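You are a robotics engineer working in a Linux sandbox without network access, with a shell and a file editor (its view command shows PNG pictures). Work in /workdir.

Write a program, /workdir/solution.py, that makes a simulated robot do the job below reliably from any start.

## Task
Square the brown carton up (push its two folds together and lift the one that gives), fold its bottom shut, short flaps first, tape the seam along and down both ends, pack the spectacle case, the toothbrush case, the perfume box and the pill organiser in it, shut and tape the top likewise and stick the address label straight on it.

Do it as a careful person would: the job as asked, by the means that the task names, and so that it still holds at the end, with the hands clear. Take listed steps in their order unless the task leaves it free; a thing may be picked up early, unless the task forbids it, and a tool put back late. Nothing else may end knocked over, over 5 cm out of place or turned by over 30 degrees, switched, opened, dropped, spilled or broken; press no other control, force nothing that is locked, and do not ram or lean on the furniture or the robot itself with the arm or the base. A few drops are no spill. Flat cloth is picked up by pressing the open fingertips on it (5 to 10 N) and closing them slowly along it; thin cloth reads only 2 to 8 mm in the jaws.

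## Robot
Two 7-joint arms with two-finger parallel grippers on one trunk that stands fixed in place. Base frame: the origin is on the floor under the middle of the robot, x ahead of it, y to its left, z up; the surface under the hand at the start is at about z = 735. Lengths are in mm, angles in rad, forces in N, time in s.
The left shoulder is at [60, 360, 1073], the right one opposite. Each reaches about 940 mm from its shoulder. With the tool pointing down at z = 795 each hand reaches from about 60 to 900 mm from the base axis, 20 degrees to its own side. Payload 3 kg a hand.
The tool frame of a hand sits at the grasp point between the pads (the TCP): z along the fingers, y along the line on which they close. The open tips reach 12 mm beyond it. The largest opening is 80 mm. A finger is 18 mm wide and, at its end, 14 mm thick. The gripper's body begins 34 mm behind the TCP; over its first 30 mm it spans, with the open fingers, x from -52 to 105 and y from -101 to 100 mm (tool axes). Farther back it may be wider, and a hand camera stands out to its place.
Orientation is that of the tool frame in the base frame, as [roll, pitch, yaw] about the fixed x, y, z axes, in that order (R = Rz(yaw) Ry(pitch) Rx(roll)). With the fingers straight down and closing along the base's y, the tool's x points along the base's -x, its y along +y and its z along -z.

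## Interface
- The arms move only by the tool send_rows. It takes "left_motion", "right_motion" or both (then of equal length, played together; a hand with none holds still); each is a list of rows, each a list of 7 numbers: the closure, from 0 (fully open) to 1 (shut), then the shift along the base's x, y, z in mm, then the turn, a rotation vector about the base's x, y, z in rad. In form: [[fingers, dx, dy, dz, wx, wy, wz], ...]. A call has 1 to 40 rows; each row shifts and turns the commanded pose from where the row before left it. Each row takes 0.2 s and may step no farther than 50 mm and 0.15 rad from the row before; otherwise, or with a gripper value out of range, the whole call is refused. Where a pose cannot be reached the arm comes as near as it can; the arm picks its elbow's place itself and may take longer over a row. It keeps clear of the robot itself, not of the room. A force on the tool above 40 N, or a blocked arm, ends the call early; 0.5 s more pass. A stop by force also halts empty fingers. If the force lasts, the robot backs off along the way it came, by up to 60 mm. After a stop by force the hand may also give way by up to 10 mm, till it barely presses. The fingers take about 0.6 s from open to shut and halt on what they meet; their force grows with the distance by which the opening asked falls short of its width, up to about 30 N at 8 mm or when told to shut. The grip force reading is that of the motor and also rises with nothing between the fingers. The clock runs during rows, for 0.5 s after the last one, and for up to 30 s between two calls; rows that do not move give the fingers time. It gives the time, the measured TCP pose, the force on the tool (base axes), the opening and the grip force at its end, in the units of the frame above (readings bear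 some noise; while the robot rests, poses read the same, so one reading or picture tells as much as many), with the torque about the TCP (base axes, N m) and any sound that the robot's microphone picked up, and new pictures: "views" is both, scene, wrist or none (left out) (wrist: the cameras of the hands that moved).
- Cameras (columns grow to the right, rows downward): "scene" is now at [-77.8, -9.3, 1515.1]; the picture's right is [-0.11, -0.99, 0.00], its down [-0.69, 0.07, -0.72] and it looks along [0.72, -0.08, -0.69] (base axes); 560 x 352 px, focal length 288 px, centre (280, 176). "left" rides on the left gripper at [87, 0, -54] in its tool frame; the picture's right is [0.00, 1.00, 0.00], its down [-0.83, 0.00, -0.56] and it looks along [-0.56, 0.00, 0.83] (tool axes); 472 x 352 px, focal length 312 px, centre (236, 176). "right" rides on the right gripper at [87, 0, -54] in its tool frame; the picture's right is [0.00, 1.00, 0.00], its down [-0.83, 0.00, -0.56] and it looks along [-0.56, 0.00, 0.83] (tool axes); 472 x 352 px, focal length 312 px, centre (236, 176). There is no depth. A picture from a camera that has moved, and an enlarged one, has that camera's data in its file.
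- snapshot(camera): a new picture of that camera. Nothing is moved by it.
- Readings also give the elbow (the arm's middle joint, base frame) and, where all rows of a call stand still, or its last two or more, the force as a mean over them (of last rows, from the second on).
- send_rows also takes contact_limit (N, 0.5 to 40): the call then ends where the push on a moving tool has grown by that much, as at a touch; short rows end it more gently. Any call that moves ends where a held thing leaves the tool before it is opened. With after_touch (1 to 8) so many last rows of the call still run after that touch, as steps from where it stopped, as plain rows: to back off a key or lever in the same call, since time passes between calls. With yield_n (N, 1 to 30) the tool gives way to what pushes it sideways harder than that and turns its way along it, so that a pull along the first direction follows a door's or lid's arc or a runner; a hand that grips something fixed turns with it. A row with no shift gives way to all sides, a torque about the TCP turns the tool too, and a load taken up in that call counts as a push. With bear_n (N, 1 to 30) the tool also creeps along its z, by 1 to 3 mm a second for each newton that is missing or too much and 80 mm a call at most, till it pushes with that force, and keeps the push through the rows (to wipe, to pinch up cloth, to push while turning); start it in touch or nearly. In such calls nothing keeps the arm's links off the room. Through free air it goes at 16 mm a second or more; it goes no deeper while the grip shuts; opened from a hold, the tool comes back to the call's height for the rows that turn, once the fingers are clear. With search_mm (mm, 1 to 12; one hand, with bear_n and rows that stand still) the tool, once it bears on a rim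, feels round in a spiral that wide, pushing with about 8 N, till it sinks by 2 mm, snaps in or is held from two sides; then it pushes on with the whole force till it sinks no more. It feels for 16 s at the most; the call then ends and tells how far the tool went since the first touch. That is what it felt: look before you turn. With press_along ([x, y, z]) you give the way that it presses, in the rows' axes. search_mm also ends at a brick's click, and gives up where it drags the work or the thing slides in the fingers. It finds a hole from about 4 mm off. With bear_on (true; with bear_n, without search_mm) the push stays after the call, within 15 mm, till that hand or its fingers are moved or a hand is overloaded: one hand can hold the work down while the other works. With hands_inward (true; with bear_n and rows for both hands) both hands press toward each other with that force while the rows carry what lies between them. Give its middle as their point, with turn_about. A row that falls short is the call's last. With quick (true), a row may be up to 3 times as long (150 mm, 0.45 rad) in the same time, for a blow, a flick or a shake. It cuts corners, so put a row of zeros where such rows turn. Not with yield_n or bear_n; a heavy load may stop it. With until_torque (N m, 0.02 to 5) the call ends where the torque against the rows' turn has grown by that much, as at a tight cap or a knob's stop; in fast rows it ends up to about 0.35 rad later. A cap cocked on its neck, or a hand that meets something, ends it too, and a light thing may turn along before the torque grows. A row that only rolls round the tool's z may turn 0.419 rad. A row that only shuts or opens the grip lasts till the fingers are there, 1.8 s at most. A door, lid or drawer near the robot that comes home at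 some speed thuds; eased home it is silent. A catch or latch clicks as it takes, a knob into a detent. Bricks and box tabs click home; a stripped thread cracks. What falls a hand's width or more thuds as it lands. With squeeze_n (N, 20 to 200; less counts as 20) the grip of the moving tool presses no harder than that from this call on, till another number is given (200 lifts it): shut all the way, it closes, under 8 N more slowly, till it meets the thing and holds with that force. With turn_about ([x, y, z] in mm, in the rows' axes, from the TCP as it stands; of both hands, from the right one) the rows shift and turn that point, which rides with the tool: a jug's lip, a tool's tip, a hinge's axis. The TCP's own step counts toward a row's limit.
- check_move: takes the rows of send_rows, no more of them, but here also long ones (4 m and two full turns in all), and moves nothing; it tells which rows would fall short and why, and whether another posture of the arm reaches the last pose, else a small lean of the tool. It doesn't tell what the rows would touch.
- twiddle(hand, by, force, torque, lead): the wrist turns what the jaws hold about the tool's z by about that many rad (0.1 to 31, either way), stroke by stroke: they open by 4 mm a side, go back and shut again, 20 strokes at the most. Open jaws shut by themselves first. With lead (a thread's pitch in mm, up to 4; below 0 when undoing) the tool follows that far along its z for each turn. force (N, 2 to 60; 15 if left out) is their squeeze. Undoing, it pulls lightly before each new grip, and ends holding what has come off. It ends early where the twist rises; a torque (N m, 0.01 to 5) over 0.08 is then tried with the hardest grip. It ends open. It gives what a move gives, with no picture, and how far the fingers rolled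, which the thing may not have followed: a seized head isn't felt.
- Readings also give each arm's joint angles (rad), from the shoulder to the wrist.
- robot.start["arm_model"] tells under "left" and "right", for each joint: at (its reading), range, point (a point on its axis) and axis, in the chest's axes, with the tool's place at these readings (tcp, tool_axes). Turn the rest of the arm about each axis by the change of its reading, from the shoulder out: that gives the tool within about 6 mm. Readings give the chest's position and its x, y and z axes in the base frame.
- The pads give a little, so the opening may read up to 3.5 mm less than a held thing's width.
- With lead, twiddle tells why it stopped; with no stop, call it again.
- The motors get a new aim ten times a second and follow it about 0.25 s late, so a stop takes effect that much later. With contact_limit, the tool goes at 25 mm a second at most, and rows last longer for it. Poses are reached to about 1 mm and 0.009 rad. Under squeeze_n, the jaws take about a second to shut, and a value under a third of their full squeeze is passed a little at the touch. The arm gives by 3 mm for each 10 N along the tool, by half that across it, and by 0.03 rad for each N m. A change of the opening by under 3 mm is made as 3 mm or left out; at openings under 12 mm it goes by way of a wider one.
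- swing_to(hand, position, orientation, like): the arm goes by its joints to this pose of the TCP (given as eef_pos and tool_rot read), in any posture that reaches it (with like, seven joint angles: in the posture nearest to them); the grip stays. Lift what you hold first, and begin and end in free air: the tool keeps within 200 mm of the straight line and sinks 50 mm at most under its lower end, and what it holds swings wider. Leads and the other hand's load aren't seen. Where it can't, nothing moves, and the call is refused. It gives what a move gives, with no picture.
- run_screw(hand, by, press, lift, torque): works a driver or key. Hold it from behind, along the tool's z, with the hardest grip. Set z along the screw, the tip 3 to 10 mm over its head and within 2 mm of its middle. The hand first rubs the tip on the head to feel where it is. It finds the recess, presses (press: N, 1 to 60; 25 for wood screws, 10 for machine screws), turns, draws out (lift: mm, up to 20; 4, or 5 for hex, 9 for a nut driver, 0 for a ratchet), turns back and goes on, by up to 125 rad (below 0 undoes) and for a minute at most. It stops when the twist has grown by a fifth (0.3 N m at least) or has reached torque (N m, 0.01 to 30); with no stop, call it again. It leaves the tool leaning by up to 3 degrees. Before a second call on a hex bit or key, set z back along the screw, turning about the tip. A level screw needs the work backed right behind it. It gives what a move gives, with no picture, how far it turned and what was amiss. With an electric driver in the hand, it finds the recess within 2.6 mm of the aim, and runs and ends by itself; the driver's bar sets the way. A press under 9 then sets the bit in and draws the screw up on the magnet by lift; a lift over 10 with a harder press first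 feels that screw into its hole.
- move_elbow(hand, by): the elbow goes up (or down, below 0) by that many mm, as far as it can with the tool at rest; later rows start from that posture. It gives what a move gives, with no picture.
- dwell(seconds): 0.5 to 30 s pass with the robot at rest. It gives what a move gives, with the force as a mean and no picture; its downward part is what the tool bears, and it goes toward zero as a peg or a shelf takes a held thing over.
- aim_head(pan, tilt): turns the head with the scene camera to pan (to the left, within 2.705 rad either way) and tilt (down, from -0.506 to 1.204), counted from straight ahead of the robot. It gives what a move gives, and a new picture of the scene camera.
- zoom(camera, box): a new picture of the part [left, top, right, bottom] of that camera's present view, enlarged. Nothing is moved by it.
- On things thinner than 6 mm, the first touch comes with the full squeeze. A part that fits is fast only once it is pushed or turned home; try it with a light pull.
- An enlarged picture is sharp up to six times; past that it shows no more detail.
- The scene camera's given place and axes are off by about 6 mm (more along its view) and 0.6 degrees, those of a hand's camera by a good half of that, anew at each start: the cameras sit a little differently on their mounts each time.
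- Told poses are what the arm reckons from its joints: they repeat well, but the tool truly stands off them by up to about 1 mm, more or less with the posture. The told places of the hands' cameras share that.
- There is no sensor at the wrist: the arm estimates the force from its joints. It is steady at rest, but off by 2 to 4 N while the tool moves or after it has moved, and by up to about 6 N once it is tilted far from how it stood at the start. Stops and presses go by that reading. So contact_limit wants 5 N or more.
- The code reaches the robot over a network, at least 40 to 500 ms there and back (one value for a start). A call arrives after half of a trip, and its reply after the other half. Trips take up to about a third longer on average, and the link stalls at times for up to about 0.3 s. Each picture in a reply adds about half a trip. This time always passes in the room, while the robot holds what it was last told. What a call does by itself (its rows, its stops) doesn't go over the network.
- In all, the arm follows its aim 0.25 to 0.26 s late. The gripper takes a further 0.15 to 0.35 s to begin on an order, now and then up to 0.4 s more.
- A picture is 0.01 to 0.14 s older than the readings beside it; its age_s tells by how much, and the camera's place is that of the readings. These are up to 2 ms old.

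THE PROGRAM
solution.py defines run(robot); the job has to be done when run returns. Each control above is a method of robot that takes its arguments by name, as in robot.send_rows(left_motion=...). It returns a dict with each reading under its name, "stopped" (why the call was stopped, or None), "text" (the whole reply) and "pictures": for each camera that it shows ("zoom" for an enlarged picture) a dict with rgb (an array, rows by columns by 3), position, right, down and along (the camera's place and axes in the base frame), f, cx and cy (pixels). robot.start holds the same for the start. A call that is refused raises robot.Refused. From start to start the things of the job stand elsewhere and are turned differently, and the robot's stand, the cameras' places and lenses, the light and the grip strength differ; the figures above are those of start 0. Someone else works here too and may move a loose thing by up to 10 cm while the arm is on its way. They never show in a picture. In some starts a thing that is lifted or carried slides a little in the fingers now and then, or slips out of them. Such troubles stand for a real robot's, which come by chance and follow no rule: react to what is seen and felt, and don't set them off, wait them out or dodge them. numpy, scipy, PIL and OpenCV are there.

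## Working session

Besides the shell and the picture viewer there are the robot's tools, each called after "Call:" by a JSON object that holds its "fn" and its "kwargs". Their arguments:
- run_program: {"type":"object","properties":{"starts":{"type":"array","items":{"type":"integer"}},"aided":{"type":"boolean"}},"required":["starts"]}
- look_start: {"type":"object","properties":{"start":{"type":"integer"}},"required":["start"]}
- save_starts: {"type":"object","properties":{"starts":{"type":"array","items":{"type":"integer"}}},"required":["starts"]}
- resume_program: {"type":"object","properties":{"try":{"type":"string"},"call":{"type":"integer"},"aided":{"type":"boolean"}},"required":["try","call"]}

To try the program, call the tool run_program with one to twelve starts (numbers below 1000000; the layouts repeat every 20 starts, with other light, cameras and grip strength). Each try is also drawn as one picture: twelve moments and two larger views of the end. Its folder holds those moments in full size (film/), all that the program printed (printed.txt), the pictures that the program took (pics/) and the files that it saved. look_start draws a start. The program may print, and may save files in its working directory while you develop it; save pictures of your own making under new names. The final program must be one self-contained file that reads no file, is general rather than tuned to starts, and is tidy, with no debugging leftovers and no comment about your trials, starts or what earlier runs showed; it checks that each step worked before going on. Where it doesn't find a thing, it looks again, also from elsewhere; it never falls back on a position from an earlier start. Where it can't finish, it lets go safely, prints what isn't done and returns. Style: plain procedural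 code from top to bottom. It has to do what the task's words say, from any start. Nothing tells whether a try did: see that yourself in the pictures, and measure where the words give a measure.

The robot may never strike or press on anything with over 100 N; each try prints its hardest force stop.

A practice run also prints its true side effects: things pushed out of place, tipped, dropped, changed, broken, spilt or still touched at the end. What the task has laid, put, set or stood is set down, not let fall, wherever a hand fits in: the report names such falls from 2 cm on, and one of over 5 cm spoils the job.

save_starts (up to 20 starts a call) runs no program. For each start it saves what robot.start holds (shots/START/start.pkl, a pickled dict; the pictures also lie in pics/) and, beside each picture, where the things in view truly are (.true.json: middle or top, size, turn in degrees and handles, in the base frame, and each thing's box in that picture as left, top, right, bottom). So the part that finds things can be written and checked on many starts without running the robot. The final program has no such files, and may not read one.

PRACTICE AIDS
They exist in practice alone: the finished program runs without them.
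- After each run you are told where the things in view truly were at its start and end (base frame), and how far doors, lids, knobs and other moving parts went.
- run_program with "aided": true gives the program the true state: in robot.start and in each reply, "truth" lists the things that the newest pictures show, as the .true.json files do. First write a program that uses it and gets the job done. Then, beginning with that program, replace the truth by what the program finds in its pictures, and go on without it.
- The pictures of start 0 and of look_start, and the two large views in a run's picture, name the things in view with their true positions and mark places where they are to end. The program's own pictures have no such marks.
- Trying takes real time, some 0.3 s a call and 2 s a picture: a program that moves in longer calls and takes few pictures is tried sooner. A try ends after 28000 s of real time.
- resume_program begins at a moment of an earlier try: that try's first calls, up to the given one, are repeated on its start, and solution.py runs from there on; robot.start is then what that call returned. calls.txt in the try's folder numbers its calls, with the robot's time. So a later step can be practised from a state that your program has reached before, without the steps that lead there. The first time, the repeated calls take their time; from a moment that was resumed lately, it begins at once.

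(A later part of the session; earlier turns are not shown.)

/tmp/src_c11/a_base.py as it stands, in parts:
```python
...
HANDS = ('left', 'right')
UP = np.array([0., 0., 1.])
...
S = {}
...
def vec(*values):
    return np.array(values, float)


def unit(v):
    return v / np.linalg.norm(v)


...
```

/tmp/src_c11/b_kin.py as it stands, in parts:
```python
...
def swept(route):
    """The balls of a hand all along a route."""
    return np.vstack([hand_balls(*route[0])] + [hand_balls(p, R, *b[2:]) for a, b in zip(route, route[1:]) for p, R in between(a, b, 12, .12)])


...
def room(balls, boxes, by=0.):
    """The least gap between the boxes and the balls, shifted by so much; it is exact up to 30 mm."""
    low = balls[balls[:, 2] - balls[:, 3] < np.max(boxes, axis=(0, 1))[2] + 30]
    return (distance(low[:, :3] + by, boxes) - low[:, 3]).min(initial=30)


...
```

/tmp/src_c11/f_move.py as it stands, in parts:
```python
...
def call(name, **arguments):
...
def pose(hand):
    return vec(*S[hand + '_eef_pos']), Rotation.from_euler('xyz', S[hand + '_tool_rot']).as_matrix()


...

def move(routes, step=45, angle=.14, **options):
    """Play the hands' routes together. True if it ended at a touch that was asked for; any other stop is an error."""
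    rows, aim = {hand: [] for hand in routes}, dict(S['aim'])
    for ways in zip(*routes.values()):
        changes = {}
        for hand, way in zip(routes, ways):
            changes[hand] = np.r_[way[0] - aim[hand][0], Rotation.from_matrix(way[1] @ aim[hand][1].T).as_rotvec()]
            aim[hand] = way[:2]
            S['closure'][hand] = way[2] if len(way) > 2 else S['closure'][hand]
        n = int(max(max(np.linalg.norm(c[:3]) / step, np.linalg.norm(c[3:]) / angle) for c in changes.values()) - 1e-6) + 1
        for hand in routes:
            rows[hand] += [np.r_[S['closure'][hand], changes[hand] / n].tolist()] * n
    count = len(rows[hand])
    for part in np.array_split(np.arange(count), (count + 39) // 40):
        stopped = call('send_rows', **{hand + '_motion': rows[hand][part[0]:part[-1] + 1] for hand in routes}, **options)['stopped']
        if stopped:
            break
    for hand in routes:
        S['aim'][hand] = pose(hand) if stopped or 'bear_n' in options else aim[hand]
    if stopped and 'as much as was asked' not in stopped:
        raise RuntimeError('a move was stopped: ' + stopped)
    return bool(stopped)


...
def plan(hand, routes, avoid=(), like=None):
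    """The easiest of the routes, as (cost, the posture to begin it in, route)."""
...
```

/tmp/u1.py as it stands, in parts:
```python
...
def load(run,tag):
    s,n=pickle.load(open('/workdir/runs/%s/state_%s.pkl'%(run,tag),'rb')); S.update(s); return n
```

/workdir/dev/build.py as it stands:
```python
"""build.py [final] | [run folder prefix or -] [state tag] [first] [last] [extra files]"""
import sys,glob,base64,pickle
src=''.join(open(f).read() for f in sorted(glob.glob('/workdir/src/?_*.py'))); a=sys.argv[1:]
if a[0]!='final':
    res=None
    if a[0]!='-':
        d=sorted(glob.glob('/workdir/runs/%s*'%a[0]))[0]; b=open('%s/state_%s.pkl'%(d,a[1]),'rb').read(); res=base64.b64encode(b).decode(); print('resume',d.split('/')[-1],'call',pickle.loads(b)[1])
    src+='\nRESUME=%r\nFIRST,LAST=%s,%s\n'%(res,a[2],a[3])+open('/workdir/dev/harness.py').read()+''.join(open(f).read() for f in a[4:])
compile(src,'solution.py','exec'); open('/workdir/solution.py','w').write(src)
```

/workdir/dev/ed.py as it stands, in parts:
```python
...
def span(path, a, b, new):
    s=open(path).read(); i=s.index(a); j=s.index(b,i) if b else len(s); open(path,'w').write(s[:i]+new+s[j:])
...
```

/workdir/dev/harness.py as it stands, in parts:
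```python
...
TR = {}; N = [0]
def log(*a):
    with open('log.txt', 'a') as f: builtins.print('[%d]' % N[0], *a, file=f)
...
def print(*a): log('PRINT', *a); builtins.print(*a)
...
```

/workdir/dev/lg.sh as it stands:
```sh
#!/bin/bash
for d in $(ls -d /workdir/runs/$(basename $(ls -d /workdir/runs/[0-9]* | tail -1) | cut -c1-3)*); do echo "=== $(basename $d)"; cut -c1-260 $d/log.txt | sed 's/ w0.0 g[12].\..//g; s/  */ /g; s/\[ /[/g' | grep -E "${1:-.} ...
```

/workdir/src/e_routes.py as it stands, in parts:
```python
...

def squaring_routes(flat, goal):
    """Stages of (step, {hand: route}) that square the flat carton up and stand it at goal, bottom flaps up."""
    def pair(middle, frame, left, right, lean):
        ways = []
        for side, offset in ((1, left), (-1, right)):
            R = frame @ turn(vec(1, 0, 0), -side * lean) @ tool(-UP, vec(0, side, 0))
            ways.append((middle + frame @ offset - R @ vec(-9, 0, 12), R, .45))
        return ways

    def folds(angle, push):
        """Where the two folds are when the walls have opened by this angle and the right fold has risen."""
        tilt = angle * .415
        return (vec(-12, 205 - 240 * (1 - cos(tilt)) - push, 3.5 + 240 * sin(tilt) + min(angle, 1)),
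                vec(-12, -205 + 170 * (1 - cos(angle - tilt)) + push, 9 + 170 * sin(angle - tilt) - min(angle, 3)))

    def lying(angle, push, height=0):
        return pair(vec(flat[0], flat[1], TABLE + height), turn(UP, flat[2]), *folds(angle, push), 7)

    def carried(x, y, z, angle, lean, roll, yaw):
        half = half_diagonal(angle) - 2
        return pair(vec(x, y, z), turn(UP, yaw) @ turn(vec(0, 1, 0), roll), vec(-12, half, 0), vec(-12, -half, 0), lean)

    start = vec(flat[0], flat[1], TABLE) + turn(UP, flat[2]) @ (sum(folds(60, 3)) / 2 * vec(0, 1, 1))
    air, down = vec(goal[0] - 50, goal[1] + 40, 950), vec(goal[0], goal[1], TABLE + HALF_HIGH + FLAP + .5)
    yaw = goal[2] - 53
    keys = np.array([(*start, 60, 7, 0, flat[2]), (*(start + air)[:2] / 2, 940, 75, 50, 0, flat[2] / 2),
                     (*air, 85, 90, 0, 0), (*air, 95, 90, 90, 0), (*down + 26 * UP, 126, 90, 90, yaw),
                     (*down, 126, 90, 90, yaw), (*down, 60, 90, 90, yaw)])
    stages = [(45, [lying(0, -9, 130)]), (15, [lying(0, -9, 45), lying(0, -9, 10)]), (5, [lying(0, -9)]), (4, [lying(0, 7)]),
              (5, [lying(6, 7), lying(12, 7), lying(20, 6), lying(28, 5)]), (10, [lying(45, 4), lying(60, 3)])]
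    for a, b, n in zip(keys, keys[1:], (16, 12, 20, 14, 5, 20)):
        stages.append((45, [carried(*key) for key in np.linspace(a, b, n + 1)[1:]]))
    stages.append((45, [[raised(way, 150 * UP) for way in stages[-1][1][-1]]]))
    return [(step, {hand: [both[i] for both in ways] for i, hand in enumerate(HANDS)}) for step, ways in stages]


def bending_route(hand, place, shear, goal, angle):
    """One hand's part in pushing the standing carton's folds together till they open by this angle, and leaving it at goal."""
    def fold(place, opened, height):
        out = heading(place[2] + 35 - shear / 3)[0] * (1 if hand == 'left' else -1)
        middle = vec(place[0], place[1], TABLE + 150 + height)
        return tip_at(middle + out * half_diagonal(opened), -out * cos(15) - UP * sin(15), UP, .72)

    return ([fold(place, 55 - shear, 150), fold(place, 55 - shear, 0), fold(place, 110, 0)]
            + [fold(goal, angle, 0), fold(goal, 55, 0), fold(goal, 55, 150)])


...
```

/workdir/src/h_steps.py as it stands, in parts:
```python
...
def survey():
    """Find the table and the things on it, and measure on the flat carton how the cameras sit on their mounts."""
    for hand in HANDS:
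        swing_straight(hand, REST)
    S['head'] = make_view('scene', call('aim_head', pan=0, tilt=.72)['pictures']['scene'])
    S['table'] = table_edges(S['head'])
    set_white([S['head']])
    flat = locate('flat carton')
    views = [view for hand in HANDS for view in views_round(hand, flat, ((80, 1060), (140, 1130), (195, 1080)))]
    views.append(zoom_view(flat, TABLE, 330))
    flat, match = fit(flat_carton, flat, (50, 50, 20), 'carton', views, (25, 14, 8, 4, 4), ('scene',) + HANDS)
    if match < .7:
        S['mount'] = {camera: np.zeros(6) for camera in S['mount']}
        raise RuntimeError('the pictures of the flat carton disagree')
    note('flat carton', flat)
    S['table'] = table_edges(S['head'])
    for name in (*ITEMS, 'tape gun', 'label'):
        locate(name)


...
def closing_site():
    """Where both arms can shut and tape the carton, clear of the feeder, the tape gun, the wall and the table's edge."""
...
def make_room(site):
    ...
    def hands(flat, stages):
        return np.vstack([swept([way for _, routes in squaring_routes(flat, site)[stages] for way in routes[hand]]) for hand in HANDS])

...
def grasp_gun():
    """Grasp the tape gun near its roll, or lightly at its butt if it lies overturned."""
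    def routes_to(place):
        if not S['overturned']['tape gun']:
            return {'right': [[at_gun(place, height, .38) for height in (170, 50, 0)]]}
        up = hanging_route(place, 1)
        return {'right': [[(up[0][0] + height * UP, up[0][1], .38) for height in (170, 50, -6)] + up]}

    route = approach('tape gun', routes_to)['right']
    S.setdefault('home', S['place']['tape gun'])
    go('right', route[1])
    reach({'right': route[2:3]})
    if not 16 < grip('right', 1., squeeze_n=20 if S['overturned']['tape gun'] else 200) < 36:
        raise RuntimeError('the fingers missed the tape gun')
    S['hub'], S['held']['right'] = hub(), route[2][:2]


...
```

View /workdir/m.png

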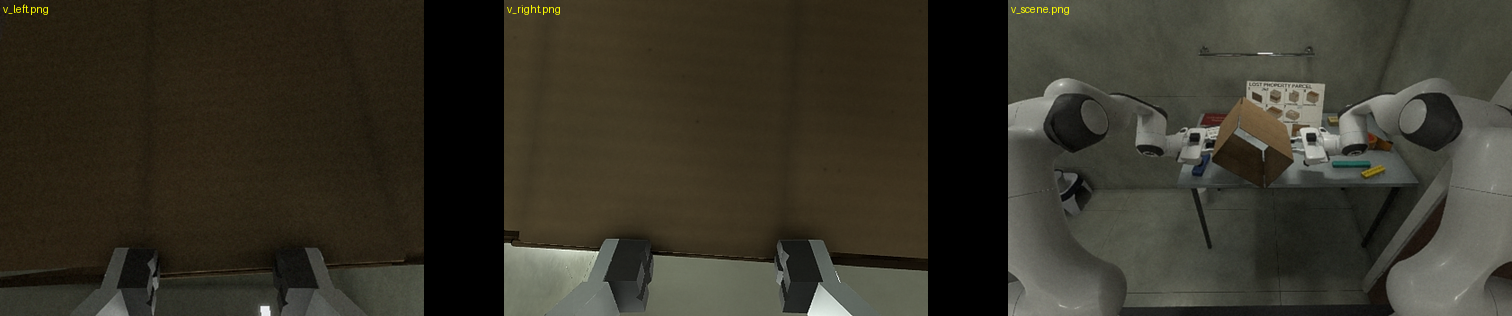

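Call:
{"fn": "resume_program", "kwargs": {"try": "098_start55", "call": 68, "aided": true}}

```text
start 55: the program ran to its end; ended at 93 s after 1 calls; force stops 0; side effects: lp carton back is still touched; lp carton left is still touched; picture: runs/100_start55/film.png
truly, at the start (base frame, mm): spectacle case middle [770.0, 271.0, 752.0], turned 172.0 degrees; brown carton inside top [699.0, -43.0, 823.0], turned -85.0 degrees; toothbrush case middle [809.0, -458.0, 748.0], turned -89.0 degrees; perfume box middle [840.0, 164.0, 753.0], turned 66.0 degrees; pill organiser middle [714.0, -547.0, 746.0], turned -65.0 degrees; address label middle [947.0, 223.0, 810.0], turned -72.0 degrees; brown carton back bottom flap middle [665.0, -216.0, 747.0], turned to 0.0 degrees (shut 90.0, open 0.0); brown carton back wall middle [759.0, -208.0, 747.0], turned to 178.0 degrees (shut 90.0, open 0.0); brown carton front bottom flap middle [650.0, -47.0, 737.0], turned to 0.0 degrees (shut 90.0, open 0.0); brown carton left bottom flap middle [651.0, -12.0, 744.0], turned to 0.0 degrees (shut 90.0, open 0.0); brown carton back top flap middle [852.0, -200.0, 747.0], turned to 0.0 degrees (shut 90.0, open 0.0); brown carton left wall middle [741.0, -4.0, 744.0], turned to 2.0 degrees (shut 90.0, open 0.0); brown carton front top flap middle [837.0, -31.0, 737.0], turned to 0.0 degrees (shut 90.0, open 0.0)
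truly, at the end (base frame, mm): brown carton middle [745.0, -51.0, 787.0], turned -85.0 degrees; spectacle case middle [770.0, 271.0, 752.0], turned 172.0 degrees; toothbrush case middle [767.0, -459.0, 748.0], turned -90.0 degrees; perfume box middle [840.0, 164.0, 753.0], turned 66.0 degrees; pill organiser middle [714.0, -547.0, 746.0], turned -65.0 degrees; address label middle [947.0, 223.0, 810.0], turned -72.0 degrees; brown carton left wall middle [741.0, -10.0, 892.0], turned to 61.3 degrees (shut 90.0, open 0.0); brown carton right wall middle [761.0, -229.0, 787.0], turned to 61.3 degrees (shut 90.0, open 0.0); brown carton left bottom flap middle [652.0, -18.0, 892.0], turned to 0.0 degrees (shut 90.0, open 0.0); brown carton right bottom flap middle [671.0, -237.0, 787.0], turned to -0.0 degrees (shut 90.0, open 0.0); brown carton back wall middle [757.0, -189.0, 891.0], turned to 118.7 degrees (shut 90.0, open 0.0); brown carton left top flap middle [831.0, -2.0, 892.0], turned to 0.0 degrees (shut 90.0, open 0.0); brown carton right top flap middle [850.0, -221.0, 787.0], turned to -0.0 degrees (shut 90.0, open 0.0); brown carton back bottom flap middle [664.0, -197.0, 891.0], turned to 0.0 degrees (shut 90.0, open 0.0); brown carton front bottom flap middle [651.0, -59.0, 787.0], turned to 0.0 degrees (shut 90.0, open 0.0); brown carton back top flap middle [851.0, -180.0, 891.0], turned to 0.0 degrees (shut 90.0, open 0.0)
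truly, parts that move: brown carton back bottom flap turns from 90 (shut) to 0 (open) degrees: 0 at the start, 0 to 0 on the way, 0 at the end; brown carton back wall turns from 90 (shut) to 0 (open) degrees: 178 at the start, 118.7 to 178 on the way, 118.7 at the end; brown carton front bottom flap turns from 90 (shut) to 0 (open) degrees: 0 at the start, 0 to 0 on the way, 0 at the end; brown carton left bottom flap turns from 90 (shut) to 0 (open) degrees: 0 at the start, 0 to 0 on the way, 0 at the end; brown carton back top flap turns from 90 (shut) to 0 (open) degrees: 0 at the start, 0 to 0 on the way, 0 at the end; brown carton left wall turns from 90 (shut) to 0 (open) degrees: 2 at the start, 2 to 61.3 on the way, 61.3 at the end; brown carton front top flap turns from 90 (shut) to 0 (open) degrees: 0 at the start, 0 to 0.1 on the way, 0.1 at the end; brown carton left top flap turns from 90 (shut) to 0 (open) degrees: 0 at the start, 0 to 0 on the way, 0 at the end
```

```bash
cd /workdir; cat > dev/g7.py <<'E'

_mv2 = move
def move(routes, *a, **k):
    r = _mv2(routes, *a, **k)
    if len(routes) == 2 and 'flat carton' in S['boxes'] and S['left_eef_pos'][2] > 800 and abs(S['left_eef_pos'][1] - S['right_eef_pos'][1]) < 385:
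        call('snapshot', camera='scene')
        try:
            c = {n: vec(*t['centre']) for n, t in TR.items() if 'carton' in n and 'centre' in t and n in S['seen']}
            ws = [(a, b) for a, b in (('brown carton', 'brown carton back wall'), ('brown carton left wall', 'brown carton right wall')) if a in c and b in c]
            mid = (c[ws[0][0]] + c[ws[0][1]]) / 2
            hs = [unit(c[n] - c[n.replace('top', 'bottom')]) for n in c if 'top flap' in n and n.replace('top', 'bottom') in c]
            h = unit(np.mean(hs, 0)); o = []
            for hand in HANDS:
                p, R = pose(hand); o.append(((p + R @ vec(-9, 0, 12)) - mid) @ h); o.append(np.degrees(np.arcsin((R[:, [0, 2]].T @ h))))
            log('drift', 'left %.1f' % o[0], o[1], 'right %.1f' % o[2], o[3], 'open', [t['now'] for n, t in TR.items() if n in ('brown carton left wall', 'brown carton right wall') and n in S['seen']][:1], 'Fy %.1f' % (S['left_contact_force'][1] - S['right_contact_force'][1]))
        except Exception as e: log('drift?', repr(e))
    return r
E
python3 dev/build.py - - 0 2 dev/g7.py
```

```text
(no output)
```

Call:
{"fn": "run_program", "kwargs": {"starts": [55,40,50,47], "aided": true}}

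```text
start 55: the program ran to its end; ended at 124 s after 86 calls; force stops 0; side effects: none; picture: runs/101_start55/film.png
truly, at the start (base frame, mm): spectacle case middle [770.0, 271.0, 752.0], turned 172.0 degrees; brown carton inside top [699.0, -43.0, 823.0], turned -85.0 degrees; toothbrush case middle [809.0, -458.0, 748.0], turned -89.0 degrees; perfume box middle [840.0, 164.0, 753.0], turned 66.0 degrees; pill organiser middle [714.0, -547.0, 746.0], turned -65.0 degrees; address label middle [947.0, 223.0, 810.0], turned -72.0 degrees; brown carton back bottom flap middle [665.0, -216.0, 747.0], turned to 0.0 degrees (shut 90.0, open 0.0); brown carton back wall middle [759.0, -208.0, 747.0], turned to 178.0 degrees (shut 90.0, open 0.0); brown carton front bottom flap middle [650.0, -47.0, 737.0], turned to 0.0 degrees (shut 90.0, open 0.0); brown carton left bottom flap middle [651.0, -12.0, 744.0], turned to 0.0 degrees (shut 90.0, open 0.0); brown carton back top flap middle [852.0, -200.0, 747.0], turned to 0.0 degrees (shut 90.0, open 0.0); brown carton left wall middle [741.0, -4.0, 744.0], turned to 2.0 degrees (shut 90.0, open 0.0); brown carton front top flap middle [837.0, -31.0, 737.0], turned to 0.0 degrees (shut 90.0, open 0.0)
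truly, at the end (base frame, mm): brown carton middle [653.0, 9.0, 871.0], turned -115.0 degrees; spectacle case middle [770.0, 271.0, 752.0], turned 172.0 degrees; brown carton inside top [731.0, -28.0, 916.0], turned -115.0 degrees; toothbrush case middle [765.0, -458.0, 748.0], turned -90.0 degrees; perfume box middle [840.0, 164.0, 753.0], turned 66.0 degrees; pill organiser middle [714.0, -547.0, 746.0], turned -65.0 degrees; address label middle [947.0, 223.0, 810.0], turned -72.0 degrees
truly, parts that move: brown carton back bottom flap turns from 90 (shut) to 0 (open) degrees: 0 at the start, 0 to 0 on the way, 0 at the end; brown carton back wall turns from 90 (shut) to 0 (open) degrees: 178 at the start, 50.5 to 178 on the way, 87.3 at the end; brown carton front bottom flap turns from 90 (shut) to 0 (open) degrees: 0 at the start, 0 to 0 on the way, -0 at the end; brown carton left bottom flap turns from 90 (shut) to 0 (open) degrees: 0 at the start, 0 to 0 on the way, 0 at the end; brown carton back top flap turns from 90 (shut) to 0 (open) degrees: 0 at the start, -0.1 to 0 on the way, -0.1 at the end; brown carton left wall turns from 90 (shut) to 0 (open) degrees: 2 at the start, 2 to 129.5 on the way, 92.7 at the end; brown carton front top flap turns from 90 (shut) to 0 (open) degrees: 0 at the start, -0.1 to 0 on the way, -0.1 at the end; brown carton left top flap turns from 90 (shut) to 0 (open) degrees: 0 at the start, 0 to 0 on the way, 0 at the end

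start 40: the program ran to its end; ended at 142 s after 97 calls; force stops 0; side effects: none; picture: runs/101_start40/film.png
truly, at the start (base frame, mm): brown carton middle [703.0, -30.0, 737.0], turned -99.0 degrees; spectacle case middle [616.0, 215.0, 752.0], turned -89.0 degrees; brown carton inside top [659.0, -24.0, 823.0], turned -99.0 degrees; toothbrush case middle [669.0, -424.0, 748.0], turned -88.0 degrees; perfume box middle [706.0, 298.0, 753.0], turned -166.0 degrees; pill organiser middle [606.0, -430.0, 746.0], turned 81.0 degrees; address label middle [848.0, 165.0, 810.0], turned -89.0 degrees; brown carton back bottom flap middle [585.0, -184.0, 747.0], turned to 0.0 degrees (shut 90.0, open 0.0); brown carton back wall middle [678.0, -198.0, 747.0], turned to 178.0 degrees (shut 90.0, open 0.0); brown carton back top flap middle [770.0, -212.0, 747.0], turned to 0.0 degrees (shut 90.0, open 0.0); brown carton left bottom flap middle [619.0, 18.0, 744.0], turned to 0.0 degrees (shut 90.0, open 0.0); brown carton front bottom flap middle [610.0, -16.0, 737.0], turned to 0.0 degrees (shut 90.0, open 0.0); brown carton left wall middle [708.0, 4.0, 744.0], turned to 2.0 degrees (shut 90.0, open 0.0); brown carton front top flap middle [796.0, -44.0, 737.0], turned to 0.0 degrees (shut 90.0, open 0.0); label feeder middle [874.0, 165.0, 772.0], turned -89.0 degrees; brown carton left top flap middle [797.0, -9.0, 744.0], turned to 0.0 degrees (shut 90.0, open 0.0)
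truly, at the end (base frame, mm): brown carton middle [603.0, -61.0, 871.0], turned -116.0 degrees; spectacle case middle [616.0, 215.0, 752.0], turned -89.0 degrees; brown carton inside top [681.0, -99.0, 916.0], turned -116.0 degrees; toothbrush case middle [714.0, -464.0, 748.0], turned -89.0 degrees; perfume box middle [706.0, 298.0, 753.0], turned -166.0 degrees; pill organiser middle [606.0, -430.0, 746.0], turned 81.0 degrees; address label middle [848.0, 165.0, 810.0], turned -89.0 degrees; brown carton right bottom flap middle [630.0, -206.0, 961.0], turned to -0.0 degrees (shut 90.0, open 0.0)
truly, parts that move: brown carton back bottom flap turns from 90 (shut) to 0 (open) degrees: 0 at the start, 0 to 0 on the way, 0 at the end; brown carton back wall turns from 90 (shut) to 0 (open) degrees: 178 at the start, 50.8 to 178 on the way, 87.9 at the end; brown carton back top flap turns from 90 (shut) to 0 (open) degrees: 0 at the start, 0 to 0 on the way, -0 at the end; brown carton left bottom flap turns from 90 (shut) to 0 (open) degrees: 0 at the start, 0 to 0 on the way, 0 at the end; brown carton front bottom flap turns from 90 (shut) to 0 (open) degrees: 0 at the start, 0 to 0 on the way, 0 at the end; brown carton left wall turns from 90 (shut) to 0 (open) degrees: 2 at the start, 2 to 129.2 on the way, 92.1 at the end; brown carton front top flap turns from 90 (shut) to 0 (open) degrees: 0 at the start, 0 to 0 on the way, 0 at the end; brown carton left top flap turns from 90 (shut) to 0 (open) degrees: 0 at the start, 0 to 0 on the way, 0 at the end

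start 50: the program ran to its end; ended at 111 s after 86 calls; force stops 0; side effects: none; picture: runs/101_start50/film.png
truly, at the start (base frame, mm): brown carton middle [691.0, -17.0, 737.0], turned -85.0 degrees; spectacle case middle [685.0, 354.0, 752.0], turned 160.0 degrees; brown carton inside top [647.0, -21.0, 823.0], turned -85.0 degrees; toothbrush case middle [740.0, -427.0, 748.0], turned -84.0 degrees; perfume box middle [740.0, 189.0, 753.0], turned 49.0 degrees; pill organiser middle [671.0, -442.0, 746.0], turned -92.0 degrees; address label middle [901.0, 306.0, 810.0], turned -96.0 degrees; brown carton back bottom flap middle [611.0, -194.0, 747.0], turned to 0.0 degrees (shut 90.0, open 0.0); brown carton back wall middle [705.0, -187.0, 747.0], turned to 178.0 degrees (shut 90.0, open 0.0); brown carton front bottom flap middle [597.0, -25.0, 737.0], turned to 0.0 degrees (shut 90.0, open 0.0); brown carton left bottom flap middle [598.0, 10.0, 744.0], turned to 0.0 degrees (shut 90.0, open 0.0); brown carton back top flap middle [798.0, -179.0, 747.0], turned to 0.0 degrees (shut 90.0, open 0.0); brown carton left wall middle [688.0, 18.0, 744.0], turned to 2.0 degrees (shut 90.0, open 0.0); brown carton front top flap middle [784.0, -10.0, 737.0], turned to 0.0 degrees (shut 90.0, open 0.0); brown carton left top flap middle [778.0, 25.0, 744.0], turned to 0.0 degrees (shut 90.0, open 0.0)
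truly, at the end (base frame, mm): brown carton middle [624.0, -25.0, 871.0], turned -149.0 degrees; spectacle case middle [685.0, 354.0, 752.0], turned 160.0 degrees; brown carton inside top [668.0, -100.0, 916.0], turned -149.0 degrees; toothbrush case middle [735.0, -448.0, 748.0], turned -84.0 degrees; perfume box middle [740.0, 189.0, 753.0], turned 49.0 degrees; pill organiser middle [671.0, -442.0, 746.0], turned -92.0 degrees; address label middle [901.0, 306.0, 810.0], turned -96.0 degrees; brown carton right bottom flap middle [532.0, -172.0, 961.0], turned to -0.1 degrees (shut 90.0, open 0.0)
truly, parts that move: brown carton back bottom flap turns from 90 (shut) to 0 (open) degrees: 0 at the start, 0 to 0 on the way, 0 at the end; brown carton back wall turns from 90 (shut) to 0 (open) degrees: 178 at the start, 83.7 to 178 on the way, 112.6 at the end; brown carton front bottom flap turns from 90 (shut) to 0 (open) degrees: 0 at the start, 0 to 0.2 on the way, 0.2 at the end; brown carton left bottom flap turns from 90 (shut) to 0 (open) degrees: 0 at the start, 0 to 0 on the way, 0 at the end; brown carton back top flap turns from 90 (shut) to 0 (open) degrees: 0 at the start, -0.4 to 0 on the way, -0.4 at the end; brown carton left wall turns from 90 (shut) to 0 (open) degrees: 2 at the start, 2 to 96.3 on the way, 67.4 at the end; brown carton front top flap turns from 90 (shut) to 0 (open) degrees: 0 at the start, 0 to 0.4 on the way, 0.4 at the end; brown carton left top flap turns from 90 (shut) to 0 (open) degrees: 0 at the start, 0 to 0 on the way, -0 at the end

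start 47: the program ran to its end; ended at 115 s after 86 calls; force stops 0; side effects: none; picture: runs/101_start47/film.png
truly, at the start (base frame, mm): brown carton middle [737.0, -47.0, 737.0], turned -90.0 degrees; spectacle case middle [641.0, 293.0, 752.0], turned -9.0 degrees; brown carton inside top [692.0, -47.0, 823.0], turned -90.0 degrees; toothbrush case middle [705.0, -534.0, 748.0], turned -80.0 degrees; perfume box middle [734.0, 127.0, 753.0], turned 114.0 degrees; pill organiser middle [622.0, -515.0, 746.0], turned -107.0 degrees; address label middle [837.0, 213.0, 810.0], turned -90.0 degrees; brown carton back bottom flap middle [643.0, -217.0, 747.0], turned to 0.0 degrees (shut 90.0, open 0.0); brown carton right bottom flap middle [647.0, -252.0, 740.0], turned to -0.0 degrees (shut 90.0, open 0.0); brown carton left bottom flap middle [647.0, -12.0, 744.0], turned to 0.0 degrees (shut 90.0, open 0.0); brown carton front bottom flap middle [643.0, -47.0, 737.0], turned to 0.0 degrees (shut 90.0, open 0.0); brown carton left wall middle [737.0, -12.0, 744.0], turned to 2.0 degrees (shut 90.0, open 0.0); brown carton back wall middle [737.0, -217.0, 747.0], turned to 178.0 degrees (shut 90.0, open 0.0); label feeder middle [863.0, 213.0, 772.0], turned -90.0 degrees; brown carton left top flap middle [827.0, -12.0, 744.0], turned to 0.0 degrees (shut 90.0, open 0.0)
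truly, at the end (base frame, mm): brown carton middle [621.0, -30.0, 871.0], turned -122.0 degrees; spectacle case middle [641.0, 293.0, 752.0], turned -9.0 degrees; brown carton inside top [695.0, -76.0, 916.0], turned -122.0 degrees; toothbrush case middle [705.0, -534.0, 748.0], turned -80.0 degrees; perfume box middle [676.0, 176.0, 753.0], turned 114.0 degrees; pill organiser middle [622.0, -515.0, 746.0], turned -107.0 degrees; address label middle [837.0, 213.0, 810.0], turned -90.0 degrees
truly, parts that move: brown carton back bottom flap turns from 90 (shut) to 0 (open) degrees: 0 at the start, 0 to 0 on the way, 0 at the end; brown carton right bottom flap turns from 90 (shut) to 0 (open) degrees: -0 at the start, -0 to -0 on the way, -0 at the end; brown carton left bottom flap turns from 90 (shut) to 0 (open) degrees: 0 at the start, 0 to 0 on the way, 0 at the end; brown carton front bottom flap turns from 90 (shut) to 0 (open) degrees: 0 at the start, 0 to 0 on the way, -0 at the end; brown carton left wall turns from 90 (shut) to 0 (open) degrees: 2 at the start, 2 to 129.1 on the way, 90.3 at the end; brown carton back wall turns from 90 (shut) to 0 (open) degrees: 178 at the start, 50.9 to 178 on the way, 89.7 at the end; brown carton left top flap turns from 90 (shut) to 0 (open) degrees: 0 at the start, 0 to 0 on the way, 0 at the end; brown carton front top flap turns from 90 (shut) to 0 (open) degrees: 0 at the start, 0 to 0 on the way, -0 at the end
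```

```bash
cd /workdir; dev/lg.sh 'drift|\] carton|FAIL|PRINT'
```

```text
=== 101_start40
[80] drift left -12.3 [-0.3 -0.1] right -11.9 [-0. -0.1] open [61.7] Fy 6.7
[82] drift left -11.5 [0. 0.1] right -13.3 [-0.3 0. ] open [76.2] Fy 3.0
[84] drift left -13.1 [1.4 0.2] right -15.0 [1.5 0.1] open [88.2] Fy 4.4
[86] drift left -14.2 [2.6 0.1] right -15.3 [2.7 0.2] open [98.1] Fy 3.6
[88] drift left -15.8 [1.2 0. ] right -15.8 [1.2 0.1] open [129.2] Fy 3.4
[90] drift left -12.4 [0. 0.] right -12.1 [0. 0.] open [128.9] Fy 3.4
[92] drift left -12.3 [-0.1 0.1] right -12.3 [-0.1 0. ] open [92.1] Fy -1.7
[94] drift left -162.1 [-0.2 0.3] right -162.3 [-0.2 0.1] open [92.1] Fy 1.2
[97] carton [681.7 -95.7 64. -1.2 -0. 0. -0.1 -3.1] err [0.7 3.3 -0. ] [0.93] ri=-0
=== 101_start47
[69] drift left -11.0 [0.2 -0.1] right -14.6 [-0.1 0.4] open [61.9] Fy 6.5
[71] drift left -11.0 [0.1 -0.1] right -11.4 [0. 0.6] open [76.2] Fy 4.3
[73] drift left -15.9 [1. 0.2] right -15.7 [1. 0.1] open [88.1] Fy 5.5
[75] drift left -16.9 [6.9 0.1] right -16.5 [6.9 0.1] open [98.2] Fy 5.4
[77] drift left -17.9 [5.2 0.5] right -16.2 [5.4 0. ] open [129.1] Fy 5.5
[79] drift left -12.6 [0. 0.2] right -12.7 [0.2 0.3] open [126.9] Fy 4.1
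[81] drift left -12.3 [0. 0.2] right -12.2 [0.2 0.4] open [90.3] Fy 1.9
[83] drift left -161.8 [0. 0.2] right -162.1 [0.2 0.4] open [90.3] Fy 0.7
[86] carton [693.3 -76. 57.5 -1.7 0.6 -0.4 -0.9 -1.1] err [-1.2 -0. -0.5] [0.94] 
=== 101_start50
[69] drift left -12.0 [0.1 0. ] right -14.6 [-0. -0.1] open [62.2] Fy 5.2
[71] drift left -12.4 [0. 0.] right -13.2 [0.4 0.5] open [76.5] Fy -0.8
[73] drift left -14.6 [1.1 -0.1] right -13.9 [1.5 0.1] open [88.7] Fy -3.9
[75] drift left -53.4 [15.7 7.6] right -17.1 [15.7 -7.4] open [96.3] Fy -3.0
[77] drift left -37.8 [-0.1 -0.2] right -39.2 [0.1 0.2] open [67.4] Fy -5.9
[79] drift left -12.1 [-0.1 -0.2] right -12.8 [0.1 0.2] open [67.4] Fy -5.5
[81] drift left -11.8 [-0.1 -0.1] right -12.9 [0.1 0.2] open [67.4] Fy -6.6
[83] drift left -161.6 [-0.3 0.1] right -163.1 [-0.1 0.3] open [67.4] Fy -7.4
[86] carton [636.4 -110.2 30.2 0.4 0.2 -1.6 0.5 21.7] err [-32.3 -10.9 -0.8] [0.9] ri=-0.1
=== 101_start55
[69] drift left -12.3 [0.1 0. ] right -13.1 [-0.3 -0.1] open [61.4] Fy 9.0
[71] drift left -12.7 [0.2 0. ] right -15.0 [-0. 0.3] open [76.5] Fy 6.1
[73] drift left -13.4 [0.9 0. ] right -14.1 [1. 0.1] open [88.3] Fy 1.7
[75] drift left -13.3 [0.2 -0.2] right -15.0 [0.2 0.3] open [98.4] Fy 3.3
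[77] drift left -18.2 [-0.5 0.7] right -16.7 [-0.8 -0.2] open [129.5] Fy 1.0
[79] drift left -11.4 [0. 0.] right -12.8 [-0.2 0.2] open [129.2] Fy 3.8
[81] drift left -11.7 [0. 0.] right -12.5 [-0.2 0.3] open [92.7] Fy -2.5
[83] drift left -160.3 [-0.2 0.2] right -161.7 [-0.3 0.4] open [92.7] Fy 0.3
[86] carton [732.6 -24.1 63.7 -2.8 0. -1.8 -0.7 -3.9] err [1. 3.6 -1.3] [0.92] 
```

```bash
cd /workdir; cat /tmp/u1.py; cat dev/ed.py; ls runs/*/state_1.pkl | wc -l; ls runs/09[13]*/state_1.pkl runs/08[589]*/state_1.pkl | tr '\n' ' '
```

```text
import glob,pickle,numpy as np
exec(''.join(open(f).read() for f in sorted(glob.glob('/workdir/src/?_*.py'))))
np.set_printoptions(precision=1,suppress=True,linewidth=200)
def load(run,tag):
    s,n=pickle.load(open('/workdir/runs/%s/state_%s.pkl'%(run,tag),'rb')); S.update(s); return n
def sub(path, old, new):
    s=open(path).read(); assert s.count(old)==1,(path,old,s.count(old)); open(path,'w').write(s.replace(old,new))
def span(path, a, b, new):
    s=open(path).read(); i=s.index(a); j=s.index(b,i) if b else len(s); open(path,'w').write(s[:i]+new+s[j:])
A,B,C,D,E,F,G,H,I,Z=['/workdir/src/'+n+'.py' for n in 'a_base b_kin c_models d_see e_routes f_move g_look h_steps i_label z_run'.split()]
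HA='/workdir/dev/harness.py'
43
runs/085_start1/state_1.pkl runs/085_start2/state_1.pkl runs/085_start3/state_1.pkl runs/088_start1/state_1.pkl runs/088_start2/state_1.pkl runs/088_start3/state_1.pkl runs/089_start12/state_1.pkl runs/089_start13/state_1.pkl runs/089_start15/state_1.pkl runs/089_start6/state_1.pkl runs/091_start40/state_1.pkl runs/091_start44/state_1.pkl runs/091_start45/state_1.pkl runs/091_start47/state_1.pkl runs/091_start48/state_1.pkl runs/091_start55/state_1.pkl runs/093_start49/state_1.pkl runs/093_start50/state_1.pkl runs/093_start51/state_1.pkl runs/093_start54/state_1.pkl runs/093_start56/state_1.pkl runs/093_start57/state_1.pkl runs/093_start58/state_1.pkl runs/093_start59/state_1.pkl 
```

```bash
cd /workdir; cp -r src /tmp/src_c12; cat > /tmp/u5.py <<'E'
exec(open('/tmp/u1.py').read())
old=squaring_routes
exec(open('/workdir/dev/ed.py').read())
src=open(E).read(); a=src.index('def squaring_routes'); b=src.index('def bending_route'); t=src[a:b]
def variant(keys, ns, off, cl):
    s=t.replace('vec(-12,','vec(%g,'%off).replace('R, .45)','R, %g)'%cl)
    i=s.index('    keys = np.array('); j=s.index('    stages = [')
    s=s[:i]+'    keys = np.array([(*start, 60, 7, 0, flat[2]), %s, (*down + 26 * UP, 126, 90, 90, yaw), (*down, 126, 90, 90, yaw), (*down, 60, 90, 90, yaw)])\n'%keys+s[j:]
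    s=s.replace('(16, 12, 20, 14, 5, 20)',str(ns+(14,5,20)))
    g=dict(globals()); exec(s,g); return g['squaring_routes']
V=[old, variant('(*(start + air)[:2] / 2, 940, 75, 50, 0, flat[2] / 2), (*air, 80, 55, 0, 0), (*air, 92, 62, 50, 0), (*air, 100, 90, 90, 0)',(16,4,9,8),0,.3),
 variant('(*(start + air)[:2] / 2, 940, 75, 50, 0, flat[2] / 2), (*air, 80, 55, 0, 0), (*air, 100, 90, 90, 0)',(16,4,16),0,.3)]
for run in sorted(glob.glob('/workdir/runs/09[13]*'))+sorted(glob.glob('/workdir/runs/08[89]*')):
    run=run.split('/')[-1]
    try: load(run,1)
    except Exception: continue
    S.setdefault('overturned',{})
    site=vec(*closing_site()[:2],64); flat=S['place']['flat carton']; o=[]
    for f in V:
        st=f(flat,site); r={h:[w for _,x in st for w in x[h]] for h in HANDS}
        o.append(np.array([plan(h,[r[h]])[0] for h in HANDS]+[room(np.vstack([swept([w for _,x in st[6:] for w in x[h]]) for h in HANDS]),[*S['boxes']['label'],*S['boxes']['tape gun']])]))
    print(run,site[:2],*o)
E
time python3 /tmp/u5.py
```

```text
091_start40 [685. -95.] [ 0.5  0.5 30. ] [ 0.5  0.5 26.5] [ 0.5  0.5 26.5]
091_start44 [685. -31.] [ 0.4  0.6 18.3] [ 0.5  0.6 13. ] [ 0.5  0.6 13. ]
091_start45 [685.  -26.8] [ 0.4  0.6 30. ] [ 0.4  0.6 30. ] [ 0.4  0.6 30. ]
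091_start47 [685. -95.] [ 0.5  0.6 30. ] [ 0.5  0.6 30. ] [ 0.5  0.6 30. ]
091_start48 [710.  -71.7] [ 0.5  0.6 30. ] [ 0.5  0.6 30. ] [ 0.5  0.6 30. ]
091_start55 [734. -25.] [ 0.5  0.7 30. ] [ 0.5  0.7 30. ] [ 0.5  0.7 30. ]
093_start49 [685. -20.] [ 0.5  0.6 30. ] [ 0.5  0.7 30. ] [ 0.5  0.7 30. ]
093_start50 [707.  -78.7] [ 0.5  0.6 30. ] [ 0.5  0.6 30. ] [ 0.5  0.6 30. ]
093_start51 [685. -20.] [ 0.4  0.6 30. ] [ 0.4  0.6 30. ] [ 0.4  0.6 30. ]
093_start54 [685. -95.] [ 0.5  0.5 30. ] [ 0.5  0.6 30. ] [ 0.5  0.6 30. ]
093_start56 [685. -20.] [ 0.5  0.6 30. ] [ 0.5  0.6 30. ] [ 0.5  0.6 30. ]
093_start57 [685. -27.] [ 0.4  0.7 30. ] [ 0.4  0.7 30. ] [ 0.4  0.7 30. ]
093_start58 [685. -27.] [ 0.4  0.7 30. ] [ 0.4  0.7 30. ] [ 0.4  0.7 30. ]
093_start59 [685. -95.] [ 0.5  0.5 30. ] [ 0.5  0.6 30. ] [ 0.5  0.6 30. ]
088_start1 [685. -20.] [ 0.4  0.6 30. ] [ 0.4  0.7 30. ] [ 0.4  0.7 30. ]
088_start2 [710.  -71.7] [ 0.4  0.7 30. ] [ 0.5  0.7 30. ] [ 0.5  0.7 30. ]
088_start3 [685. -20.] [ 0.5  0.6 30. ] [ 0.5  0.6 30. ] [ 0.5  0.6 30. ]
089_start12 [685. -31.] [ 0.5  0.6 22.4] [ 0.5  0.6 17.5] [ 0.5  0.6 17.5]
089_start13 [685. -95.] [ 0.5  0.6 30. ] [ 0.6  0.6 30. ] [ 0.6  0.6 30. ]
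089_start15 [730. -25.] [ 0.5  0.7 30. ] [ 0.5  0.7 30. ] [ 0.5  0.7 30. ]
089_start6 [710.  -71.7] [ 0.4  0.7 30. ] [ 0.5  0.7 30. ] [ 0.5  0.7 30. ]
real	0m25.098s
user	0m24.523s
sys	0m0.224s
```

```bash
cd /workdir; python3 - <<'E'
exec(open('/workdir/dev/ed.py').read())
s=open(E).read().replace('vec(-12, ','vec(0, ').replace('R, .45))','R, .4))'); open(E,'w').write(s)
span(E,"    keys = np.array([(*start","    stages.append((45, [[raised",'''    keys = np.array([(*start, 60, 7, 0, flat[2]), (*(start + air)[:2] / 2, 940, 75, 50, 0, flat[2] / 2), (*air, 80, 50, 0, 0),
                     (*air, 92, 58, 55, 0), (*air, 100, 90, 90, 0), (*down + 26 * UP, 126, 90, 90, yaw),
                     (*down, 126, 90, 90, yaw), (*down, 60, 90, 90, yaw)])
    stages = [(45, [lying(0, -9, 130)]), (15, [lying(0, -9, 45), lying(0, -9, 10)]), (5, [lying(0, -9)]), (4, [lying(0, 7)]),
              (5, [lying(6, 7), lying(12, 7), lying(20, 6), lying(28, 5)]), (10, [lying(45, 4), lying(60, 3)]),
              (45, [carried(*key) for a, b, n in zip(keys, keys[1:], (16, 5, 10, 9, 14, 5, 20)) for key in np.linspace(a, b, n + 1)[1:]])]
''')
E
python3 - <<'E'
s=open('/workdir/dev/g7.py').read()
s=s.replace('''_mv2 = move
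def move(routes, *a, **k):
    r = _mv2(routes, *a, **k)
    if len(routes) == 2 and 'flat carton' in S['boxes'] and S['left_eef_pos'][2] > 800 and''','''_c2 = call
def call(name, **k):
    r = _c2(name, **k)
    if 'left_motion' in k and 'right_motion' in k and 'flat carton' in S['boxes'] and 900 < S['left_eef_pos'][2] < 990 and''')
s+='''
_sr = squaring_routes
def squaring_routes(flat, goal):
    st = _sr(flat, goal)
    if SLOW:
        step, r = st[6]; st[6] = step, {h: [w for x in r[h] for w in [x] * SLOW] for h in r}
    return st
SLOW = 2
'''
open('/workdir/dev/g7.py','w').write(s)
E
sed -i 's/def move(routes, step=45, angle=.14/def move(routes, step=45, angle=.14/' src/f_move.py; python3 dev/build.py - - 0 2 dev/g7.py; grep -n "n = int(max(max" src/f_move.py
```

```text
35:        n = int(max(max(np.linalg.norm(c[:3]) / step, np.linalg.norm(c[3:]) / angle) for c in changes.values()) - 1e-6) + 1
```

Call:
{"fn": "run_program", "kwargs": {"starts": [50,47,55], "aided": true}}

```text
start 50: the program ran to its end; ended at 125 s after 79 calls; force stops 0; side effects: none; picture: runs/102_start50/film.png
truly, at the start (base frame, mm): brown carton middle [691.0, -17.0, 737.0], turned -85.0 degrees; spectacle case middle [685.0, 354.0, 752.0], turned 160.0 degrees; brown carton inside top [647.0, -21.0, 823.0], turned -85.0 degrees; toothbrush case middle [740.0, -427.0, 748.0], turned -84.0 degrees; perfume box middle [740.0, 189.0, 753.0], turned 49.0 degrees; pill organiser middle [671.0, -442.0, 746.0], turned -92.0 degrees; address label middle [901.0, 306.0, 810.0], turned -96.0 degrees; brown carton back bottom flap middle [611.0, -194.0, 747.0], turned to 0.0 degrees (shut 90.0, open 0.0); brown carton back wall middle [705.0, -187.0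, 747.0], turned to 178.0 degrees (shut 90.0, open 0.0); brown carton front bottom flap middle [597.0, -25.0, 737.0], turned to 0.0 degrees (shut 90.0, open 0.0); brown carton left bottom flap middle [598.0, 10.0, 744.0], turned to 0.0 degrees (shut 90.0, open 0.0); brown carton back top flap middle [798.0, -179.0, 747.0], turned to 0.0 degrees (shut 90.0, open 0.0); brown carton left wall middle [688.0, 18.0, 744.0], turned to 2.0 degrees (shut 90.0, open 0.0); brown carton front top flap middle [784.0, -10.0, 737.0], turned to 0.0 degrees (shut 90.0, open 0.0); brown carton left top flap middle [778.0, 25.0, 744.0], turned to 0.0 degrees (shut 90.0, open 0.0)
truly, at the end (base frame, mm): brown carton middle [647.0, -8.0, 871.0], turned -126.0 degrees; spectacle case middle [685.0, 354.0, 752.0], turned 160.0 degrees; brown carton inside top [717.0, -58.0, 916.0], turned -126.0 degrees; toothbrush case middle [738.0, -467.0, 748.0], turned -84.0 degrees; perfume box middle [740.0, 189.0, 753.0], turned 49.0 degrees; pill organiser middle [671.0, -442.0, 746.0], turned -92.0 degrees; address label middle [901.0, 306.0, 810.0], turned -96.0 degrees
truly, parts that move: brown carton back bottom flap turns from 90 (shut) to 0 (open) degrees: 0 at the start, 0 to 0 on the way, 0 at the end; brown carton back wall turns from 90 (shut) to 0 (open) degrees: 178 at the start, 59.6 to 178 on the way, 89 at the end; brown carton front bottom flap turns from 90 (shut) to 0 (open) degrees: 0 at the start, 0 to 0 on the way, -0 at the end; brown carton left bottom flap turns from 90 (shut) to 0 (open) degrees: 0 at the start, 0 to 0 on the way, 0 at the end; brown carton back top flap turns from 90 (shut) to 0 (open) degrees: 0 at the start, -0.2 to 0 on the way, -0.2 at the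 end; brown carton left wall turns from 90 (shut) to 0 (open) degrees: 2 at the start, 2 to 120.4 on the way, 91 at the end; brown carton front top flap turns from 90 (shut) to 0 (open) degrees: 0 at the start, -0.2 to 0 on the way, -0.2 at the end; brown carton left top flap turns from 90 (shut) to 0 (open) degrees: 0 at the start, 0 to 0 on the way, 0 at the end

start 47: the program ran to its end; ended at 126 s after 79 calls; force stops 0; side effects: none; picture: runs/102_start47/film.png
truly, at the start (base frame, mm): brown carton middle [737.0, -47.0, 737.0], turned -90.0 degrees; spectacle case middle [641.0, 293.0, 752.0], turned -9.0 degrees; brown carton inside top [692.0, -47.0, 823.0], turned -90.0 degrees; toothbrush case middle [705.0, -534.0, 748.0], turned -80.0 degrees; perfume box middle [734.0, 127.0, 753.0], turned 114.0 degrees; pill organiser middle [622.0, -515.0, 746.0], turned -107.0 degrees; address label middle [837.0, 213.0, 810.0], turned -90.0 degrees; brown carton back bottom flap middle [643.0, -217.0, 747.0], turned to 0.0 degrees (shut 90.0, open 0.0); brown carton right bottom flap middle [647.0, -252.0, 740.0], turned to -0.0 degrees (shut 90.0, open 0.0); brown carton left bottom flap middle [647.0, -12.0, 744.0], turned to 0.0 degrees (shut 90.0, open 0.0); brown carton front bottom flap middle [643.0, -47.0, 737.0], turned to 0.0 degrees (shut 90.0, open 0.0); brown carton left wall middle [737.0, -12.0, 744.0], turned to 2.0 degrees (shut 90.0, open 0.0); brown carton back wall middle [737.0, -217.0, 747.0], turned to 178.0 degrees (shut 90.0, open 0.0); label feeder middle [863.0, 213.0, 772.0], turned -90.0 degrees; brown carton left top flap middle [827.0, -12.0, 744.0], turned to 0.0 degrees (shut 90.0, open 0.0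)
truly, at the end (base frame, mm): brown carton middle [605.0, -62.0, 871.0], turned -115.0 degrees; spectacle case middle [641.0, 293.0, 752.0], turned -9.0 degrees; brown carton inside top [683.0, -99.0, 916.0], turned -115.0 degrees; toothbrush case middle [705.0, -534.0, 748.0], turned -80.0 degrees; perfume box middle [684.0, 187.0, 753.0], turned 114.0 degrees; pill organiser middle [622.0, -515.0, 746.0], turned -107.0 degrees; address label middle [837.0, 213.0, 810.0], turned -90.0 degrees; brown carton right bottom flap middle [634.0, -204.0, 961.0], turned to -0.0 degrees (shut 90.0, open 0.0)
truly, parts that move: brown carton back bottom flap turns from 90 (shut) to 0 (open) degrees: 0 at the start, 0 to 0 on the way, 0 at the end; brown carton right bottom flap turns from 90 (shut) to 0 (open) degrees: -0 at the start, -0 to -0 on the way, -0 at the end; brown carton left bottom flap turns from 90 (shut) to 0 (open) degrees: 0 at the start, 0 to 0 on the way, 0 at the end; brown carton front bottom flap turns from 90 (shut) to 0 (open) degrees: 0 at the start, 0 to 0 on the way, -0 at the end; brown carton left wall turns from 90 (shut) to 0 (open) degrees: 2 at the start, 2 to 125.9 on the way, 93.5 at the end; brown carton back wall turns from 90 (shut) to 0 (open) degrees: 178 at the start, 54.1 to 178 on the way, 86.5 at the end; brown carton left top flap turns from 90 (shut) to 0 (open) degrees: 0 at the start, 0 to 0 on the way, 0 at the end; brown carton front top flap turns from 90 (shut) to 0 (open) degrees: 0 at the start, -0.3 to 0 on the way, -0.3 at the end

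start 55: the program ran to its end; ended at 136 s after 78 calls; force stops 0; side effects: none; picture: runs/102_start55/film.png
truly, at the start (base frame, mm): spectacle case middle [770.0, 271.0, 752.0], turned 172.0 degrees; brown carton inside top [699.0, -43.0, 823.0], turned -85.0 degrees; toothbrush case middle [809.0, -458.0, 748.0], turned -89.0 degrees; perfume box middle [840.0, 164.0, 753.0], turned 66.0 degrees; pill organiser middle [714.0, -547.0, 746.0], turned -65.0 degrees; address label middle [947.0, 223.0, 810.0], turned -72.0 degrees; brown carton back bottom flap middle [665.0, -216.0, 747.0], turned to 0.0 degrees (shut 90.0, open 0.0); brown carton back wall middle [759.0, -208.0, 747.0], turned to 178.0 degrees (shut 90.0, open 0.0); brown carton front bottom flap middle [650.0, -47.0, 737.0], turned to 0.0 degrees (shut 90.0, open 0.0); brown carton left bottom flap middle [651.0, -12.0, 744.0], turned to 0.0 degrees (shut 90.0, open 0.0); brown carton back top flap middle [852.0, -200.0, 747.0], turned to 0.0 degrees (shut 90.0, open 0.0); brown carton left wall middle [741.0, -4.0, 744.0], turned to 2.0 degrees (shut 90.0, open 0.0); brown carton front top flap middle [837.0, -31.0, 737.0], turned to 0.0 degrees (shut 90.0, open 0.0)
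truly, at the end (base frame, mm): brown carton middle [653.0, 7.0, 871.0], turned -115.0 degrees; spectacle case middle [770.0, 271.0, 752.0], turned 172.0 degrees; brown carton inside top [732.0, -29.0, 916.0], turned -115.0 degrees; toothbrush case middle [767.0, -459.0, 748.0], turned -90.0 degrees; perfume box middle [840.0, 164.0, 753.0], turned 66.0 degrees; pill organiser middle [714.0, -547.0, 746.0], turned -65.0 degrees; address label middle [947.0, 223.0, 810.0], turned -72.0 degrees
truly, parts that move: brown carton back bottom flap turns from 90 (shut) to 0 (open) degrees: 0 at the start, 0 to 0 on the way, 0 at the end; brown carton back wall turns from 90 (shut) to 0 (open) degrees: 178 at the start, 54 to 178 on the way, 86.8 at the end; brown carton front bottom flap turns from 90 (shut) to 0 (open) degrees: 0 at the start, 0 to 0 on the way, -0 at the end; brown carton left bottom flap turns from 90 (shut) to 0 (open) degrees: 0 at the start, 0 to 0 on the way, 0 at the end; brown carton back top flap turns from 90 (shut) to 0 (open) degrees: 0 at the start, -0.2 to 0 on the way, -0.2 at the end; brown carton left wall turns from 90 (shut) to 0 (open) degrees: 2 at the start, 2 to 126 on the way, 93.2 at the end; brown carton front top flap turns from 90 (shut) to 0 (open) degrees: 0 at the start, -0.2 to 0 on the way, -0 at the end; brown carton left top flap turns from 90 (shut) to 0 (open) degrees: 0 at the start, 0 to 0 on the way, 0 at the end
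```

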